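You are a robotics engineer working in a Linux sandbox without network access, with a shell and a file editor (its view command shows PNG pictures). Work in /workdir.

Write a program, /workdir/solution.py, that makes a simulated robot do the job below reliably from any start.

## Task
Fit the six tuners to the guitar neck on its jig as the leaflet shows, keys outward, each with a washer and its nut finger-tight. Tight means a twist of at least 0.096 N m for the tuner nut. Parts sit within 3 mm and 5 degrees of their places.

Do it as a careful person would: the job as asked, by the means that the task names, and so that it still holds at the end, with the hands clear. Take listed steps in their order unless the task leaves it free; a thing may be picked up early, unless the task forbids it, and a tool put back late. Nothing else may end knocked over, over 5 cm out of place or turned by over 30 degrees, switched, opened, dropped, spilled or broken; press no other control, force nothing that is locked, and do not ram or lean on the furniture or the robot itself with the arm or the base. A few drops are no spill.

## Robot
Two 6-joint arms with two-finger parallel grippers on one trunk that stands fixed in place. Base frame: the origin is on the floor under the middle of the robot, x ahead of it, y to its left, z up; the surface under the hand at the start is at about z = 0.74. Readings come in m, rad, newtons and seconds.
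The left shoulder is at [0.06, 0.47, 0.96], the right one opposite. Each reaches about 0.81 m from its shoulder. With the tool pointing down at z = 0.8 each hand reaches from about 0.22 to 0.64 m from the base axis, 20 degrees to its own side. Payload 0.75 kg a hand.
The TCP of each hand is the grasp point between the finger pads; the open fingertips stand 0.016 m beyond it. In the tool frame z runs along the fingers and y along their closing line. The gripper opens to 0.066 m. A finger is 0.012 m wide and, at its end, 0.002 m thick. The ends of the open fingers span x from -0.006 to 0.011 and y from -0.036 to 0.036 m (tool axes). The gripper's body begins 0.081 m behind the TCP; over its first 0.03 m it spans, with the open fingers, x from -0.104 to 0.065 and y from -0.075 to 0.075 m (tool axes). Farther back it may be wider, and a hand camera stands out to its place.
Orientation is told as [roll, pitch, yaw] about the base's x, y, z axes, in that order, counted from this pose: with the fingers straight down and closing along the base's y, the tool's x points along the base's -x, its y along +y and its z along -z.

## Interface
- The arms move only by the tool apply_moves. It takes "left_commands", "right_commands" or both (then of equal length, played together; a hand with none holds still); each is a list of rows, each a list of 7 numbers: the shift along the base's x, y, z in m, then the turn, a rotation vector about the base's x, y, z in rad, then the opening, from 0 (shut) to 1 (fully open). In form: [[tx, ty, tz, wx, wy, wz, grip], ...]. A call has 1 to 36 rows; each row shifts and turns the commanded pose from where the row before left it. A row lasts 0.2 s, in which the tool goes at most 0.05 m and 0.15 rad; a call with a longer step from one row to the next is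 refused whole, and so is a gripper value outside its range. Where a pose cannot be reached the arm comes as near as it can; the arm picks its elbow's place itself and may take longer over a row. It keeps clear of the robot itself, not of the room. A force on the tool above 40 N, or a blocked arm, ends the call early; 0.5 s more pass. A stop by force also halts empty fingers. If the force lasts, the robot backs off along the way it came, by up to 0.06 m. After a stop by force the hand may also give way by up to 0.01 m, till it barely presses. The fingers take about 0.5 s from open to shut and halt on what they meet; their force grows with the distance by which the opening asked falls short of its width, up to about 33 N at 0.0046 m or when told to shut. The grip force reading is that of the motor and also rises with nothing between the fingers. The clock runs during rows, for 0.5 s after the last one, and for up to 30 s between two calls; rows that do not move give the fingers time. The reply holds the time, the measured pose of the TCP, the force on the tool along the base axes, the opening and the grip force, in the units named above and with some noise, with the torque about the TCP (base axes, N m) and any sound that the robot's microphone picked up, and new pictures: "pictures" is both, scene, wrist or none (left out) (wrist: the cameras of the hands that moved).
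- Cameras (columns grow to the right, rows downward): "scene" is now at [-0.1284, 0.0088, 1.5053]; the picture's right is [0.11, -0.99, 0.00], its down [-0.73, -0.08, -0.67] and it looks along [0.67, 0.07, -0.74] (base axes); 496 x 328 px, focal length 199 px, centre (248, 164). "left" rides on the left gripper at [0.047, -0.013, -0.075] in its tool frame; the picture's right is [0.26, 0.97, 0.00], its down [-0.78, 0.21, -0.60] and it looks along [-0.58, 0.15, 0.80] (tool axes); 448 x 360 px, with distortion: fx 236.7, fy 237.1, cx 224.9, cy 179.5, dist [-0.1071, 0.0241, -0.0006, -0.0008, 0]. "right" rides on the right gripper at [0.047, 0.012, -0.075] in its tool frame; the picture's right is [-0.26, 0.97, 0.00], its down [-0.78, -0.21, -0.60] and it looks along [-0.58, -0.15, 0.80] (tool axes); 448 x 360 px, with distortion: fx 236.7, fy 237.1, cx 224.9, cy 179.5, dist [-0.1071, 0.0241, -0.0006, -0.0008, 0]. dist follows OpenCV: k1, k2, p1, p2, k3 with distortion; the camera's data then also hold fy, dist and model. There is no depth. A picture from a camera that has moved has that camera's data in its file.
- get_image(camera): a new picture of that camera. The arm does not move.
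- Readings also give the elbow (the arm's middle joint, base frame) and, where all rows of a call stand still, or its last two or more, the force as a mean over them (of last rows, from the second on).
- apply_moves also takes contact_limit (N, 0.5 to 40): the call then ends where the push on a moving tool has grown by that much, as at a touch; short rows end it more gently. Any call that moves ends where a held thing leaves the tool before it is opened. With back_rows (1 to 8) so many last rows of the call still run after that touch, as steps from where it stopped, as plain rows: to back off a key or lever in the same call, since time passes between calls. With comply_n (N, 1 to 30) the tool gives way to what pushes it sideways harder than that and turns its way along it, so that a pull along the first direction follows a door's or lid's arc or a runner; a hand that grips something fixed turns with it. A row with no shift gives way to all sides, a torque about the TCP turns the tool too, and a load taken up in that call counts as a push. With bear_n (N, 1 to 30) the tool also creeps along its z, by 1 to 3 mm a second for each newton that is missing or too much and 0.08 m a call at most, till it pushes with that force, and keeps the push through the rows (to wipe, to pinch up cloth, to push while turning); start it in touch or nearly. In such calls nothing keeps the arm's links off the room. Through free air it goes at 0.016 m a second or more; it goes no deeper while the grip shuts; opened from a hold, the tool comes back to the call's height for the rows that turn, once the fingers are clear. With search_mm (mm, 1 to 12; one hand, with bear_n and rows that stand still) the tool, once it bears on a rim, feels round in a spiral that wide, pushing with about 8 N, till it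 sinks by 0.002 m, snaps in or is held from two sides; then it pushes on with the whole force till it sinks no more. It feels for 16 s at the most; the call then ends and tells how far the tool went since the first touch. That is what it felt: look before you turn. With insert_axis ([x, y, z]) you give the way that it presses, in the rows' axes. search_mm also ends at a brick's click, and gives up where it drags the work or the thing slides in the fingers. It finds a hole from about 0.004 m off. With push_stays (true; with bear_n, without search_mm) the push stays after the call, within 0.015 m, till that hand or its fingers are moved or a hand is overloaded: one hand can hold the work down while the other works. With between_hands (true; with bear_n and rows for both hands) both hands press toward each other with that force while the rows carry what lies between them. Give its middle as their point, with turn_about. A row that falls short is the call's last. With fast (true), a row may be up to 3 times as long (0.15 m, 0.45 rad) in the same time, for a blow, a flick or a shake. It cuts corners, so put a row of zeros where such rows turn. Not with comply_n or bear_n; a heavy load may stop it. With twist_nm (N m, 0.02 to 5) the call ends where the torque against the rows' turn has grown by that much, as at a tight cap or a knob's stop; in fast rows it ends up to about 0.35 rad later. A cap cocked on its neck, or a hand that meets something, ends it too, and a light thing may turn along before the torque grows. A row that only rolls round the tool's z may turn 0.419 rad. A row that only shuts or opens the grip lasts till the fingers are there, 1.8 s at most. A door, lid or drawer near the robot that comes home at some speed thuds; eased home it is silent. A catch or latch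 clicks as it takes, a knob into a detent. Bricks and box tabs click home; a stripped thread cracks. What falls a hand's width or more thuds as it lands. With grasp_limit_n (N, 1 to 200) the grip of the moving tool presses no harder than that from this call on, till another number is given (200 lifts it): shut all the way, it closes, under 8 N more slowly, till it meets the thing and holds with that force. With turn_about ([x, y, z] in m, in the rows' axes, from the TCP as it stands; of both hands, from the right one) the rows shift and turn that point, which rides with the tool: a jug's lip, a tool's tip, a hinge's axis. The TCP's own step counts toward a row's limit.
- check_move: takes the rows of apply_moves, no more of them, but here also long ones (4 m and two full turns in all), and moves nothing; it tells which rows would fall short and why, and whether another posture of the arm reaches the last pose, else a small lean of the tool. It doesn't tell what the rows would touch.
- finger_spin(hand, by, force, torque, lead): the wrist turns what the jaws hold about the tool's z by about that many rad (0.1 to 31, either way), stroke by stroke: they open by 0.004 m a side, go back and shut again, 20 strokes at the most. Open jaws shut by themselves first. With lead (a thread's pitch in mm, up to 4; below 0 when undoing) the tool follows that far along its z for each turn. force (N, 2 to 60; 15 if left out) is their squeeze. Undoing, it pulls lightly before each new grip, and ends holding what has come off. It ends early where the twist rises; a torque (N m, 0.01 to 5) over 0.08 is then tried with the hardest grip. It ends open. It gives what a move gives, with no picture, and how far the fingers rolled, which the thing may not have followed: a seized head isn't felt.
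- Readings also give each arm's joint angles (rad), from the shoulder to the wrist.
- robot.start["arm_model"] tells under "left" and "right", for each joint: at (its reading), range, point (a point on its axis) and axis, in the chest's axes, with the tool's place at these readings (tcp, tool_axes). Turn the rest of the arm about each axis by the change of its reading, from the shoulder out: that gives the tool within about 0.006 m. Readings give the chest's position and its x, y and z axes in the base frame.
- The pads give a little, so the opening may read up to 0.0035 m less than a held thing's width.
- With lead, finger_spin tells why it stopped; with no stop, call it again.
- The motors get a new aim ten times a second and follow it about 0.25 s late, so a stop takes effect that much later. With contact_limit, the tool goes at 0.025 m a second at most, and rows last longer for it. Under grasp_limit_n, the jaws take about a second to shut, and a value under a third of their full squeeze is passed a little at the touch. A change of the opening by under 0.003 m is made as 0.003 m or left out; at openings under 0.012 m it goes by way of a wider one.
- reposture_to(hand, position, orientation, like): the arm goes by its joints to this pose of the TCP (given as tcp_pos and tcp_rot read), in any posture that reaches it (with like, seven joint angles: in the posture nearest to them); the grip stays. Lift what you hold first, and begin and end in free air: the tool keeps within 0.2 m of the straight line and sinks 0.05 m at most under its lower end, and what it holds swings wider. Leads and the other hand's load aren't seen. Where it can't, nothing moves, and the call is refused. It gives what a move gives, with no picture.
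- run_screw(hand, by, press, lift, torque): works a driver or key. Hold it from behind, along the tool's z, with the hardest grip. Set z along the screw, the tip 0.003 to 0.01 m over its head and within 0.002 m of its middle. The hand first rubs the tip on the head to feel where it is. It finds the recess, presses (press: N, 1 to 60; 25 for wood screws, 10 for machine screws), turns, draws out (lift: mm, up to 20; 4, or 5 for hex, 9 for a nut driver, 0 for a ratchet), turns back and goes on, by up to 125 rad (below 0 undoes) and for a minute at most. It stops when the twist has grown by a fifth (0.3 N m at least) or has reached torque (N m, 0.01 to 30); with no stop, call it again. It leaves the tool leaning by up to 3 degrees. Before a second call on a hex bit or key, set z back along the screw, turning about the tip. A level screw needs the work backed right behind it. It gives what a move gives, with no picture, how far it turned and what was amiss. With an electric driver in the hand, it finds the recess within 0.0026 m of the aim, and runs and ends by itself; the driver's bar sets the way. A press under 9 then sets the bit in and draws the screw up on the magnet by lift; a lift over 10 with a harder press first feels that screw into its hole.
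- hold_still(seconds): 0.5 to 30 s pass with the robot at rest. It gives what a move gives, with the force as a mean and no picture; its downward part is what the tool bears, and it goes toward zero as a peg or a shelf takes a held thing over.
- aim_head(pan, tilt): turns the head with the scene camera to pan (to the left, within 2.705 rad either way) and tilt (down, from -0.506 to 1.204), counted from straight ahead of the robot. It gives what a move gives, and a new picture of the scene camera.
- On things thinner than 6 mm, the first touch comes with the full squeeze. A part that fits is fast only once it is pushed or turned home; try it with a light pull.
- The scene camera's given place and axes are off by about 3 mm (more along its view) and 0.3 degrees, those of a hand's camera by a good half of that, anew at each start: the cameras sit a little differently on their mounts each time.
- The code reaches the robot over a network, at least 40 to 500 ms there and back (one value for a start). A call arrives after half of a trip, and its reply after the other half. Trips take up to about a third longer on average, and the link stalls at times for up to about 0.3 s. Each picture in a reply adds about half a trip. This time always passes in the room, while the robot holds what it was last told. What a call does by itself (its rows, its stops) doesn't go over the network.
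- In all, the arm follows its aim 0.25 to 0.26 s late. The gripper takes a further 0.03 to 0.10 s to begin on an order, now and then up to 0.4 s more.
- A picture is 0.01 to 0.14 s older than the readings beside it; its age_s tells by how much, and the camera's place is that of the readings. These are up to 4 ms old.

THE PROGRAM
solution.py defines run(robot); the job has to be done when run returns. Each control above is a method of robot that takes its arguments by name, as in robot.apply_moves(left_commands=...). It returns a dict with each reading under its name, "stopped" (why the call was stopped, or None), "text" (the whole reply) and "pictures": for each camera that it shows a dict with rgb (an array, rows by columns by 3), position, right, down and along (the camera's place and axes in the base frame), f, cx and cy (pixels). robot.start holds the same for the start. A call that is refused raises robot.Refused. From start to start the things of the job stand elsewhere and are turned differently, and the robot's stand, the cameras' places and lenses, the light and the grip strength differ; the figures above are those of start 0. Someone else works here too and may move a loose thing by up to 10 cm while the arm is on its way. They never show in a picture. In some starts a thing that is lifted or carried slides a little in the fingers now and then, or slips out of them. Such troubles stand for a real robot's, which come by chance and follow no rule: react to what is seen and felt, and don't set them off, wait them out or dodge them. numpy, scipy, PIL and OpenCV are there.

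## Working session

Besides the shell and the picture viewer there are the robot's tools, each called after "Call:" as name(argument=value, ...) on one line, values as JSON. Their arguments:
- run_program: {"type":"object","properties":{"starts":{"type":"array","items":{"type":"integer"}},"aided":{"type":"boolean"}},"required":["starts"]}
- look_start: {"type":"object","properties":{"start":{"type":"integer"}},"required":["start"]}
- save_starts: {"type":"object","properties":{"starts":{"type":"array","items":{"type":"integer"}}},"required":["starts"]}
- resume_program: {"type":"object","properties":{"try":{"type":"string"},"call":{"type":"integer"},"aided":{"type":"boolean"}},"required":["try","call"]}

Start 0 reads:
time: 0.0
left_tcp_pos: [0.2821, 0.0649, 1.0511]
left_tcp_rot: [0.019, 0.012, -0.004]
left_ft_force: [-0.7, 0.6, 0.6]
left_moment: [0.04, 0.02, 0.02]
left_opening: 0.0659
left_grasp_force: 0.1
left_joint angles: [1.07, 0.387, 0.0, 1.063, 0.002, 1.714, 1.066]
left_elbow: [0.1409, 0.3221, 1.2151]
right_tcp_pos: [0.413, -0.3856, 1.0168]
right_tcp_rot: [-0.005, 0.019, 0.003]
right_ft_force: [-0.3, 0.9, -0.4]
right_moment: [0.02, 0.05, 0.01]
right_opening: 0.0659
right_grasp_force: 0.0
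right_joint angles: [0.236, 0.035, 0.0, 1.674, 0.0, 1.454, 0.23]
right_elbow: [0.128, -0.4539, 1.258]
chest position: [-0.0, -0.0, 0.9598]
chest axes: [[1.0, -0.0002, 0.0], [0.0002, 1.0, 0.0], [0.0, 0.0, 1.0]]
head pan, tilt: [0.112, 0.833]
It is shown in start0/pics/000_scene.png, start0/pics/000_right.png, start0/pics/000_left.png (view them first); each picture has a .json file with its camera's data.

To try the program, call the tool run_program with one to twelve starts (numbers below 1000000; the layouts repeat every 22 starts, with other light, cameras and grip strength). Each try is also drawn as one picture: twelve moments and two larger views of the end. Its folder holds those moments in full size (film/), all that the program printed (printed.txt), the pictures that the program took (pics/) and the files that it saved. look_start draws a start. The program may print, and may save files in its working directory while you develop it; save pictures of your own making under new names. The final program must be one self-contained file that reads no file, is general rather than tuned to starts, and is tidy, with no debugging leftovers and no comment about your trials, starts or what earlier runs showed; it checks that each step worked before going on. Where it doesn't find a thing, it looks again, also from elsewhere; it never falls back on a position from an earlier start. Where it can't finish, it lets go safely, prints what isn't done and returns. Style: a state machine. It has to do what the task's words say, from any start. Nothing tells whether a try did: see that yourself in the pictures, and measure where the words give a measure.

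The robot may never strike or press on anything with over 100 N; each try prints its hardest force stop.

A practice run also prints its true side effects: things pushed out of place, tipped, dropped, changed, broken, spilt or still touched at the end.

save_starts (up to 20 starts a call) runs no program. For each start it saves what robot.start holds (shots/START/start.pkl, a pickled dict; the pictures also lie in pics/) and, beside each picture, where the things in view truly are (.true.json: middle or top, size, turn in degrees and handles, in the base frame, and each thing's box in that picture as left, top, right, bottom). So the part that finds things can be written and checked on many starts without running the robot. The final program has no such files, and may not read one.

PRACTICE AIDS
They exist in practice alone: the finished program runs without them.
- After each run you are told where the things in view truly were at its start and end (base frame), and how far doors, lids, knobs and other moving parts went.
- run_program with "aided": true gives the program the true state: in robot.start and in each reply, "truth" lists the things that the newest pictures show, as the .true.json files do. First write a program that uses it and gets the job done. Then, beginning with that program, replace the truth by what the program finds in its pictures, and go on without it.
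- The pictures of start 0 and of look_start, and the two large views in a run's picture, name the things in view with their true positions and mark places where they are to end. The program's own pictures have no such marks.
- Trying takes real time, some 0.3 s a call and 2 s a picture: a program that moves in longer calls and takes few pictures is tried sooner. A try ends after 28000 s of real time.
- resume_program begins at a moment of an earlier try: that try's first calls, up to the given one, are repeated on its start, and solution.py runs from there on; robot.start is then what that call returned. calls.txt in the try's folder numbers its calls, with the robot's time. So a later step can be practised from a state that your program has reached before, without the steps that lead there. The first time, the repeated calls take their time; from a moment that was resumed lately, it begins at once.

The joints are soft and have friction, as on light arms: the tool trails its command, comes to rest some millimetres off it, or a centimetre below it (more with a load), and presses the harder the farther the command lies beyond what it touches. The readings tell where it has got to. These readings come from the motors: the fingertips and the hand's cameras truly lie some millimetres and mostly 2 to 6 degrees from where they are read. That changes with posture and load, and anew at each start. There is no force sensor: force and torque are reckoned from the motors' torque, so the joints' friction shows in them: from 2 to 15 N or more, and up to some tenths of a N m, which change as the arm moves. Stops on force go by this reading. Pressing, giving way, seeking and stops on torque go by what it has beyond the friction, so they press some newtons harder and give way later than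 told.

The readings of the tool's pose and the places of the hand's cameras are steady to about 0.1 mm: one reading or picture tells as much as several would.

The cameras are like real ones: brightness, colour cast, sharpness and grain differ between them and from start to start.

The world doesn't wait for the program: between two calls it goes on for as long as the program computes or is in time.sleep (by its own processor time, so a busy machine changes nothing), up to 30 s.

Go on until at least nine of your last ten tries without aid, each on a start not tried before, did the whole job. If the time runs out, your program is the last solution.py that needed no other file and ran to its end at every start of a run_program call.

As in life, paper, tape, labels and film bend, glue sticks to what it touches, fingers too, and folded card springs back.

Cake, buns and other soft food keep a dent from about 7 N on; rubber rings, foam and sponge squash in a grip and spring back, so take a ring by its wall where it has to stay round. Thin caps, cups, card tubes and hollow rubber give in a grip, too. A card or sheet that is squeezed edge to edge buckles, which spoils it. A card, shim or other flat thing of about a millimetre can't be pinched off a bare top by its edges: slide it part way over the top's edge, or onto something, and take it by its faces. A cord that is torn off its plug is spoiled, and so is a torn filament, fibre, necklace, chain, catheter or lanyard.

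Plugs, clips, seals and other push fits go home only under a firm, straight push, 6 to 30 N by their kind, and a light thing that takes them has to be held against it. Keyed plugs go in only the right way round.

```bash
cd /workdir; ls -laR . | head -50; cat start0/pics/*.json; nproc; python3 -V; python3 -c "import cv2, scipy, numpy; print(cv2.__version__, scipy.__version__, numpy.__version__)"
```

```text
.:
total 16
drwxr-xr-x  4 agent agent 4096 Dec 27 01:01 .
drwxr-xr-x 22 root  root  4096 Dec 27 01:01 ..
drwxr-xr-x  2 agent agent 4096 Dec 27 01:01 pics
drwxr-xr-x  3 agent agent 4096 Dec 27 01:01 start0

./pics:
total 8
drwxr-xr-x 2 agent agent 4096 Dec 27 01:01 .
drwxr-xr-x 4 agent agent 4096 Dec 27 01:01 ..

./start0:
total 12
drwxr-xr-x 3 agent agent 4096 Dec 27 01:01 .
drwxr-xr-x 4 agent agent 4096 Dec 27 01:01 ..
drwxr-xr-x 2 agent agent 4096 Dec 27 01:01 pics

./start0/pics:
total 704
drwxr-xr-x 2 agent agent   4096 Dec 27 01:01 .
drwxr-xr-x 3 agent agent   4096 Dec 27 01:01 ..
-rw-r--r-- 1 agent agent    275 Jan  1  1970 000_left.json
-rw-r--r-- 1 agent agent 216573 Jan  1  1970 000_left.png
-rw-r--r-- 1 agent agent    281 Jan  1  1970 000_right.json
-rw-r--r-- 1 agent agent 234136 Jan  1  1970 000_right.png
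-rw-r--r-- 1 agent agent    197 Jan  1  1970 000_scene.json
-rw-r--r-- 1 agent agent 243145 Jan  1  1970 000_scene.png
{"position": [0.2366, 0.0511, 1.1276], "right": [-0.254, 0.967, 0.0218], "down": [0.7825, 0.1922, 0.5922], "along": [0.5684, 0.1675, -0.8055], "f": 236.7, "cx": 224.9, "cy": 179.5, "fy": 237.1, "dist": [-0.1071, 0.0241, -0.0006, -0.0008, 0], "model": "radial", "age_s": 0.09}{"position": [0.3668, -0.3719, 1.0938], "right": [0.2525, 0.9676, -0.0094], "down": [0.7871, -0.1998, 0.5835], "along": [0.5627, -0.1547, -0.8121], "f": 236.7, "cx": 224.9, "cy": 179.5, "fy": 237.1, "dist": [-0.1071, 0.0241, -0.0006, -0.0008, 0], "model": "radial", "age_s": 0.084}{"position": [-0.1284, 0.0088, 1.5053], "right": [0.1108, -0.9938, 0.0], "down": [-0.735, -0.0819, -0.6731], "along": [0.669, 0.0746, -0.7395], "f": 198.8, "cx": 248.0, "cy": 164.0, "age_s": 0.093}2
Python 3.13.15
4.12.0 1.16.1 2.3.5
```

View /workdir/start0/pics/000_scene.png

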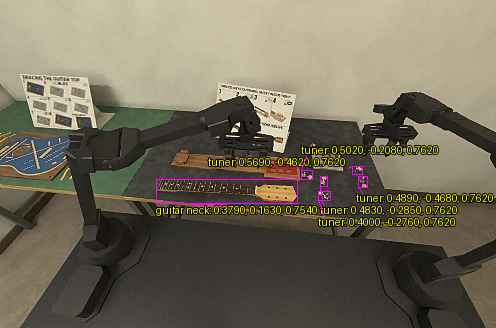

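View /workdir/start0/pics/000_right.png

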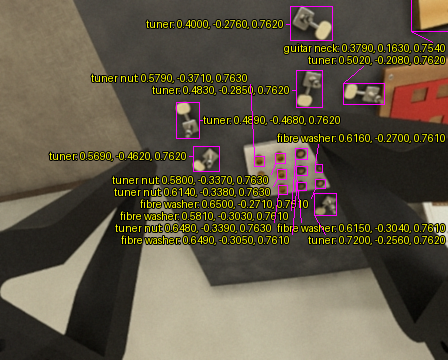

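View /workdir/start0/pics/000_left.png

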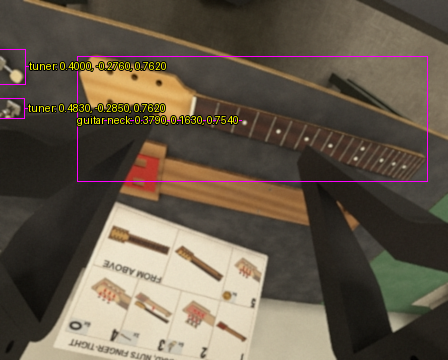

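Call:
save_starts(starts=[0,1,2,3,4,5,6,7,8,9,10,11,12,13,14,15,16,17,18,19])

```text
shots/0: start.pkl, pics/000_scene.true.json, pics/000_right.true.json, pics/000_left.true.json
shots/1: start.pkl, pics/000_scene.true.json, pics/000_right.true.json, pics/000_left.true.json
shots/2: start.pkl, pics/000_scene.true.json, pics/000_right.true.json, pics/000_left.true.json
shots/3: start.pkl, pics/000_scene.true.json, pics/000_right.true.json, pics/000_left.true.json
shots/4: start.pkl, pics/000_scene.true.json, pics/000_right.true.json, pics/000_left.true.json
shots/5: start.pkl, pics/000_scene.true.json, pics/000_right.true.json, pics/000_left.true.json
shots/6: start.pkl, pics/000_scene.true.json, pics/000_right.true.json, pics/000_left.true.json
shots/7: start.pkl, pics/000_scene.true.json, pics/000_right.true.json, pics/000_left.true.json
shots/8: start.pkl, pics/000_scene.true.json, pics/000_right.true.json, pics/000_left.true.json
shots/9: start.pkl, pics/000_scene.true.json, pics/000_right.true.json, pics/000_left.true.json
shots/10: start.pkl, pics/000_scene.true.json, pics/000_right.true.json, pics/000_left.true.json
shots/11: start.pkl, pics/000_scene.true.json, pics/000_right.true.json, pics/000_left.true.json
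shots/12: start.pkl, pics/000_scene.true.json, pics/000_right.true.json, pics/000_left.true.json
shots/13: start.pkl, pics/000_scene.true.json, pics/000_right.true.json, pics/000_left.true.json
shots/14: start.pkl, pics/000_scene.true.json, pics/000_right.true.json, pics/000_left.true.json
shots/15: start.pkl, pics/000_scene.true.json, pics/000_right.true.json, pics/000_left.true.json
shots/16: start.pkl, pics/000_scene.true.json, pics/000_right.true.json, pics/000_left.true.json
shots/17: start.pkl, pics/000_scene.true.json, pics/000_right.true.json, pics/000_left.true.json
shots/18: start.pkl, pics/000_scene.true.json, pics/000_right.true.json, pics/000_left.true.json
shots/19: start.pkl, pics/000_scene.true.json, pics/000_right.true.json, pics/000_left.true.json
```

Call:
look_start(start=1)

```text
time: 0.0
left_tcp_pos: [0.3418, 0.0888, 0.9911]
left_tcp_rot: [0.018, 0.014, -0.004]
left_ft_force: [-0.8, 0.1, 0.2]
left_moment: [0.06, 0.03, -0.02]
left_opening: 0.066
left_grasp_force: 0.1
left_joint angles: [0.934, 0.429, 0.0, 1.201, 0.002, 1.536, 0.93]
left_elbow: [0.1659, 0.3258, 1.208]
right_tcp_pos: [0.369, -0.1959, 1.0132]
right_tcp_rot: [-0.014, 0.015, 0.003]
right_ft_force: [-1.0, -0.5, -0.4]
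right_moment: [0.03, -0.04, 0.03]
right_opening: 0.066
right_grasp_force: 0.0
right_joint angles: [0.726, 0.202, 0.0, 1.464, 0.0, 1.496, 0.721]
right_elbow: [0.1491, -0.3909, 1.242]
chest position: [-0.0002, 0.0002, 0.96]
chest axes: [[1.0, -0.0002, 0.0], [0.0002, 1.0, 0.0], [0.0, 0.0, 1.0]]
head pan, tilt: [-0.063, 1.009]
pictures: runs/002_start1/pics/000_scene.png, runs/002_start1/pics/000_right.png, runs/002_start1/pics/000_left.png
```

```bash
cd /workdir; ls -R shots/0 runs; for c in scene right left; do echo; cat shots/0/pics/000_$c.true.json; done; python3 -c "
import pickle
s=pickle.load(open('shots/0/start.pkl','rb'))
for k,v in s.items():
    if k=='pictures':
        for c,p in v.items(): print(c,{a:(b if a!='rgb' else b.shape) for a,b in p.items()})
    else: print(k,':',v)
"
```

```text
runs:
002_start1

runs/002_start1:
pics

runs/002_start1/pics:
000_left.json
000_left.png
000_right.json
000_right.png
000_scene.json
000_scene.png

shots/0:
pics
start.pkl

shots/0/pics:
000_left.json
000_left.png
000_left.true.json
000_right.json
000_right.png
000_right.true.json
000_scene.json
000_scene.png
000_scene.true.json

{"time_s": 0.0, "things": [{"name": "guitar neck", "centre": [0.379, 0.163, 0.754], "size": [0.633, 0.082, 0.028], "yaw": -88.0, "tilt": 0, "foot_top_z": [0.74, 0.767], "box": [156, 179, 297, 203]}, {"name": "tuner", "centre": [0.489, -0.468, 0.762], "size": [0.022, 0.049, 0.043], "yaw": -85.0, "tilt": 0, "foot_top_z": [0.74, 0.783], "box": [358, 176, 367, 187]}, {"name": "tuner", "centre": [0.569, -0.462, 0.762], "size": [0.022, 0.049, 0.043], "yaw": 33.0, "tilt": 0, "foot_top_z": [0.74, 0.783], "box": [352, 166, 362, 174]}, {"name": "fibre washer", "centre": [0.616, -0.27, 0.761], "size": [0.018, 0.018, 0.002], "yaw": -91.0, "tilt": 0, "foot_top_z":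 [0.76, 0.762]}, {"name": "tuner", "centre": [0.502, -0.208, 0.762], "size": [0.022, 0.049, 0.043], "yaw": -17.0, "tilt": 0, "foot_top_z": [0.74, 0.783], "box": [301, 170, 312, 179]}, {"name": "fibre washer", "centre": [0.65, -0.271, 0.761], "size": [0.018, 0.018, 0.002], "yaw": -91.0, "tilt": 0, "foot_top_z": [0.76, 0.762]}, {"name": "tuner", "centre": [0.483, -0.285, 0.762], "size": [0.022, 0.049, 0.043], "yaw": 69.0, "tilt": 0, "foot_top_z": [0.74, 0.783], "box": [320, 176, 327, 186]}, {"name": "fibre washer", "centre": [0.581, -0.303, 0.761], "size": [0.018, 0.018, 0.002], "yaw": -91.0, "tilt": 0, "foot_top_z": [0.76, 0.762]}, {"name": "tuner", "centre": [0.4, -0.276, 0.762], "size": [0.022, 0.049, 0.043], "yaw": 143.0, "tilt": 0, "foot_top_z": [0.74, 0.783], "box": [318, 191, 330, 200]}, {"name": "fibre washer", "centre": [0.615, -0.304, 0.761], "size": [0.018, 0.018, 0.002], "yaw": -91.0, "tilt": 0, "foot_top_z": [0.76, 0.762]}, {"name": "tuner", "centre": [0.72, -0.256, 0.762], "size": [0.022, 0.049, 0.043], "yaw": 58.0, "tilt": 0, "foot_top_z": [0.74, 0.783]}, {"name": "fibre washer", "centre": [0.649, -0.305, 0.761], "size": [0.018, 0.018, 0.002], "yaw": -91.0, "tilt": 0, "foot_top_z": [0.76, 0.762]}, {"name": "tuner nut", "centre": [0.58, -0.337, 0.763], "size": [0.014, 0.016, 0.006], "yaw": -91.0, "tilt": 0, "foot_top_z": [0.76, 0.766]}, {"name": "tuner nut", "centre": [0.614, -0.338, 0.763], "size": [0.014, 0.016, 0.006], "yaw": -91.0, "tilt": 0, "foot_top_z": [0.76, 0.766]}, {"name": "tuner nut", "centre": [0.648, -0.339, 0.763], "size": [0.014, 0.016, 0.006], "yaw": -91.0, "tilt": 0, "foot_top_z": [0.76, 0.766]}, {"name": "tuner nut", "centre": [0.579, -0.371, 0.763], "size": [0.014, 0.016, 0.006], "yaw": -91.0, "tilt": 0, "foot_top_z": [0.76, 0.766]}]}
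{"time_s": 0.0, "things": [{"name": "guitar neck", "centre": [0.379, 0.163, 0.754], "size": [0.633, 0.082, 0.028], "yaw": -88.0, "tilt": 0, "foot_top_z": [0.74, 0.767], "box": [411, -5, 453, 31]}, {"name": "tuner", "centre": [0.489, -0.468, 0.762], "size": [0.022, 0.049, 0.043], "yaw": -85.0, "tilt": 0, "foot_top_z": [0.74, 0.783], "box": [176, 102, 199, 138]}, {"name": "tuner", "centre": [0.569, -0.462, 0.762], "size": [0.022, 0.049, 0.043], "yaw": 33.0, "tilt": 0, "foot_top_z": [0.74, 0.783], "box": [193, 146, 219, 171]}, {"name": "fibre washer", "centre": [0.616, -0.27, 0.761], "size": [0.018, 0.018, 0.002], "yaw": -91.0, "tilt": 0, "foot_top_z": [0.76, 0.762], "box": [315, 164, 322, 172]}, {"name": "tuner", "centre": [0.502, -0.208, 0.762], "size": [0.022, 0.049, 0.043], "yaw": -17.0, "tilt": 0, "foot_top_z": [0.74, 0.783], "box": [343, 83, 384, 104]}, {"name": "fibre washer", "centre": [0.65, -0.271, 0.761], "size": [0.018, 0.018, 0.002], "yaw": -91.0, "tilt": 0, "foot_top_z": [0.76, 0.762], "box": [315, 179, 325, 188]}, {"name": "tuner", "centre": [0.483, -0.285, 0.762], "size": [0.022, 0.049, 0.043], "yaw": 69.0, "tilt": 0, "foot_top_z": [0.74, 0.783], "box": [296, 70, 322, 107]}, {"name": "fibre washer", "centre": [0.581, -0.303, 0.761], "size": [0.018, 0.018, 0.002], "yaw": -91.0, "tilt": 0, "foot_top_z": [0.76, 0.762], "box": [295, 148, 307, 159]}, {"name": "tuner", "centre": [0.4, -0.276, 0.762], "size": [0.022, 0.049, 0.043], "yaw": 143.0, "tilt": 0, "foot_top_z": [0.74, 0.783], "box": [290, 6, 332, 40]}, {"name": "fibre washer", "centre": [0.615, -0.304, 0.761], "size": [0.018, 0.018, 0.002], "yaw": -91.0, "tilt": 0, "foot_top_z": [0.76, 0.762], "box": [296, 166, 307, 175]}, {"name": "tuner", "centre": [0.72, -0.256, 0.762], "size": [0.022, 0.049, 0.043], "yaw":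 58.0, "tilt": 0, "foot_top_z": [0.74, 0.783], "box": [314, 193, 336, 215]}, {"name": "fibre washer", "centre": [0.649, -0.305, 0.761], "size": [0.018, 0.018, 0.002], "yaw": -91.0, "tilt": 0, "foot_top_z": [0.76, 0.762], "box": [296, 182, 306, 190]}, {"name": "tuner nut", "centre": [0.58, -0.337, 0.763], "size": [0.014, 0.016, 0.006], "yaw": -91.0, "tilt": 0, "foot_top_z": [0.76, 0.766], "box": [275, 153, 285, 163]}, {"name": "tuner nut", "centre": [0.614, -0.338, 0.763], "size": [0.014, 0.016, 0.006], "yaw": -91.0, "tilt": 0, "foot_top_z": [0.76, 0.766], "box": [277, 169, 286, 179]}, {"name": "tuner nut", "centre": [0.648, -0.339, 0.763], "size": [0.014, 0.016, 0.006], "yaw": -91.0, "tilt": 0, "foot_top_z": [0.76, 0.766], "box": [278, 185, 287, 194]}, {"name": "tuner nut", "centre": [0.579, -0.371, 0.763], "size": [0.014, 0.016, 0.006], "yaw": -91.0, "tilt": 0, "foot_top_z": [0.76, 0.766], "box": [254, 156, 264, 166]}]}
{"time_s": 0.0, "things": [{"name": "guitar neck", "centre": [0.379, 0.163, 0.754], "size": [0.633, 0.082, 0.028], "yaw": -88.0, "tilt": 0, "foot_top_z": [0.74, 0.767], "box": [77, 56, 427, 181]}, {"name": "tuner", "centre": [0.489, -0.468, 0.762], "size": [0.022, 0.049, 0.043], "yaw": -85.0, "tilt": 0, "foot_top_z": [0.74, 0.783]}, {"name": "tuner", "centre": [0.569, -0.462, 0.762], "size": [0.022, 0.049, 0.043], "yaw": 33.0, "tilt": 0, "foot_top_z": [0.74, 0.783]}, {"name": "fibre washer", "centre": [0.616, -0.27, 0.761], "size": [0.018, 0.018, 0.002], "yaw": -91.0, "tilt": 0, "foot_top_z": [0.76, 0.762]}, {"name": "tuner", "centre": [0.502, -0.208, 0.762], "size": [0.022, 0.049, 0.043], "yaw": -17.0, "tilt": 0, "foot_top_z": [0.74, 0.783]}, {"name": "fibre washer", "centre": [0.65, -0.271, 0.761], "size": [0.018, 0.018, 0.002], "yaw": -91.0, "tilt": 0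, "foot_top_z": [0.76, 0.762]}, {"name": "tuner", "centre": [0.483, -0.285, 0.762], "size": [0.022, 0.049, 0.043], "yaw": 69.0, "tilt": 0, "foot_top_z": [0.74, 0.783], "box": [-2, 98, 24, 118]}, {"name": "fibre washer", "centre": [0.581, -0.303, 0.761], "size": [0.018, 0.018, 0.002], "yaw": -91.0, "tilt": 0, "foot_top_z": [0.76, 0.762]}, {"name": "tuner", "centre": [0.4, -0.276, 0.762], "size": [0.022, 0.049, 0.043], "yaw": 143.0, "tilt": 0, "foot_top_z": [0.74, 0.783], "box": [-7, 49, 25, 84]}, {"name": "fibre washer", "centre": [0.615, -0.304, 0.761], "size": [0.018, 0.018, 0.002], "yaw": -91.0, "tilt": 0, "foot_top_z": [0.76, 0.762]}, {"name": "tuner", "centre": [0.72, -0.256, 0.762], "size": [0.022, 0.049, 0.043], "yaw": 58.0, "tilt": 0, "foot_top_z": [0.74, 0.783]}, {"name": "fibre washer", "centre": [0.649, -0.305, 0.761], "size": [0.018, 0.018, 0.002], "yaw": -91.0, "tilt": 0, "foot_top_z": [0.76, 0.762]}, {"name": "tuner nut", "centre": [0.58, -0.337, 0.763], "size": [0.014, 0.016, 0.006], "yaw": -91.0, "tilt": 0, "foot_top_z": [0.76, 0.766]}, {"name": "tuner nut", "centre": [0.614, -0.338, 0.763], "size": [0.014, 0.016, 0.006], "yaw": -91.0, "tilt": 0, "foot_top_z": [0.76, 0.766]}, {"name": "tuner nut", "centre": [0.648, -0.339, 0.763], "size": [0.014, 0.016, 0.006], "yaw": -91.0, "tilt": 0, "foot_top_z": [0.76, 0.766]}, {"name": "tuner nut", "centre": [0.579, -0.371, 0.763], "size": [0.014, 0.016, 0.006], "yaw": -91.0, "tilt": 0, "foot_top_z": [0.76, 0.766]}]}stopped : None
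text : time: 0.0
left_tcp_pos: [0.2821, 0.0649, 1.0511]
left_tcp_rot: [0.019, 0.012, -0.004]
left_ft_force: [-0.7, 0.6, 0.6]
left_moment: [0.04, 0.02, 0.02]
left_opening: 0.0659
left_grasp_force: 0.1
left_joint angles: [1.07, 0.387, 0.0, 1.063, 0.002, 1.714, 1.066]
left_elbow: [0.1409, 0.3221, 1.2151]
right_tcp_pos: [0.413, -0.3856, 1.0168]
right_tcp_rot: [-0.005, 0.019, 0.003]
right_ft_force: [-0.3, 0.9, -0.4]
right_moment: [0.02, 0.05, 0.01]
right_opening: 0.0659
right_grasp_force: 0.0
right_joint angles: [0.236, 0.035, 0.0, 1.674, 0.0, 1.454, 0.23]
right_elbow: [0.128, -0.4539, 1.258]
chest position: [-0.0, -0.0, 0.9598]
chest axes: [[1.0, -0.0002, 0.0], [0.0002, 1.0, 0.0], [0.0, 0.0, 1.0]]
head pan, tilt: [0.112, 0.833]
time : 0.0
left_tcp_pos : [0.2821, 0.0649, 1.0511]
left_tcp_rot : [0.019, 0.012, -0.004]
left_ft_force : [-0.7, 0.6, 0.6]
left_moment : [0.04, 0.02, 0.02]
left_opening : 0.0659
left_grasp_force : 0.1
left_joint angles : [1.07, 0.387, 0.0, 1.063, 0.002, 1.714, 1.066]
left_elbow : [0.1409, 0.3221, 1.2151]
right_tcp_pos : [0.413, -0.3856, 1.0168]
right_tcp_rot : [-0.005, 0.019, 0.003]
right_ft_force : [-0.3, 0.9, -0.4]
right_moment : [0.02, 0.05, 0.01]
right_opening : 0.0659
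right_grasp_force : 0.0
right_joint angles : [0.236, 0.035, 0.0, 1.674, 0.0, 1.454, 0.23]
right_elbow : [0.128, -0.4539, 1.258]
chest position : [-0.0, -0.0, 0.9598]
chest axes : [[1.0, -0.0002, 0.0], [0.0002, 1.0, 0.0], [0.0, 0.0, 1.0]]
head pan, tilt : [0.112, 0.833]
scene {'position': array([-0.1284,  0.0088,  1.5053]), 'right': array([ 0.1108, -0.9938,  0.    ]), 'down': array([-0.735 , -0.0819, -0.6731]), 'along': array([ 0.669 ,  0.0746, -0.7395]), 'f': 198.8, 'cx': 248.0, 'cy': 164.0, 'age_s': 0.093, 'rgb': (328, 496, 3)}
right {'position': array([ 0.3668, -0.3719,  1.0938]), 'right': array([ 0.2525,  0.9676, -0.0094]), 'down': array([ 0.7871, -0.1998,  0.5835]), 'along': array([ 0.5627, -0.1547, -0.8121]), 'f': 236.7, 'cx': 224.9, 'cy': 179.5, 'fy': 237.1, 'dist': array([-0.1071,  0.0241, -0.0006, -0.0008,  0.    ]), 'model': 'radial', 'age_s': 0.084, 'rgb': (360, 448, 3)}
left {'position': array([0.2366, 0.0511, 1.1276]), 'right': array([-0.254 ,  0.967 ,  0.0218]), 'down': array([0.7825, 0.1922, 0.5922]), 'along': array([ 0.5684,  0.1675, -0.8055]), 'f': 236.7, 'cx': 224.9, 'cy': 179.5, 'fy': 237.1, 'dist': array([-0.1071,  0.0241, -0.0006, -0.0008,  0.    ]), 'model': 'radial', 'age_s': 0.09, 'rgb': (360, 448, 3)}
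arm_model : {'left': {'at': [1.06919, 0.38816, 0.0, 1.06325, 0.0014, 1.71374, 1.06605], 'range': [[-3.05433, 3.05433], [-1.81514, 1.22173], [0.0, 0.0], [0.03491, 3.10669], [-3.05433, 3.05433], [-1.8326, 2.19911], [-3.05433, 3.05433]], 'point': [[0.06, 0.47, -0.048], [0.06, 0.47, 0.0], [0.06, 0.47, 0.0], [0.1411, 0.3221, 0.2551], [0.2366, 0.148, 0.2789], [0.2843, 0.0609, 0.2908], [0.283, 0.063, 0.1861]], 'axis': [[0.0, 0.0, -1.0], [0.8768, 0.4808, 0.0], [0.0, 0.0, 0.0], [0.8768, 0.4808, 0.0], [-0.4774, 0.8706, -0.119], [0.8769, 0.4807, -0.0013], [0.0125, -0.02, 0.9997]], 'slides': [False, False, False, False, False, False, False], 'tcp': [0.2819, 0.0649, 0.0912], 'tool_axes': [[-0.9999, 0.0025, 0.0118], [0.0027, 0.9998, 0.02], [-0.0117, 0.02, -0.9997]]}, 'right': {'at': [0.2351, 0.03456, 0.0, 1.67412, 0.0, 1.45299, 0.23126], 'range': [[-3.05433, 3.05433], [-1.81514, 1.22173], [0.0, 0.0], [0.03491, 3.10669], [-3.05433, 3.05433], [-1.8326, 2.19911], [-3.05433, 3.05433]], 'point': [[0.06, -0.47, -0.0481], [0.06, -0.47, 0.0], [0.06, -0.47, 0.0], [0.128, -0.4537, 0.2978], [0.3206, -0.4076, 0.2703], [0.4169, -0.3845, 0.2565], [0.4149, -0.385, 0.1518]], 'axis': [[0.0, 0.0, 1.0], [-0.2329, 0.9725, 0.0], [0.0, 0.0, 0.0], [-0.2329, 0.9725, 0.0], [0.9633, 0.2307, -0.1375], [-0.2329, 0.9725, 0.0], [-0.0196, -0.0047, -0.9998]], 'slides': [False, False, False, False, False, False, False], 'tcp': [0.4131, -0.3854, 0.0568], 'tool_axes': [[-0.9998, -0.003, 0.0188], [-0.0031, 1.0, -0.0046], [-0.0188, -0.0047, -0.9998]]}}
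```

```bash
cd /workdir; mkdir -p v; python3 -c "
import cv2,numpy as np
ims=[cv2.imread(f'shots/{i}/pics/000_scene.png') for i in range(20)]
ims=[i[60:260,90:420] for i in ims]
rows=[np.hstack(ims[i:i+4]) for i in range(0,20,4)]
cv2.imwrite('v/all.png',cv2.resize(np.vstack(rows),None,fx=1.4,fy=1.4,interpolation=cv2.INTER_CUBIC))
im=cv2.imread('shots/0/pics/000_left.png')
cv2.imwrite('v/l0.png',cv2.resize(im[::-1,::-1],None,fx=3,fy=3,interpolation=cv2.INTER_CUBIC))
im=cv2.imread('shots/0/pics/000_right.png')
cv2.imwrite('v/r0.png',cv2.resize(im[::-1,::-1],None,fx=3,fy=3,interpolation=cv2.INTER_CUBIC))
"
```

```text
(no output)
```

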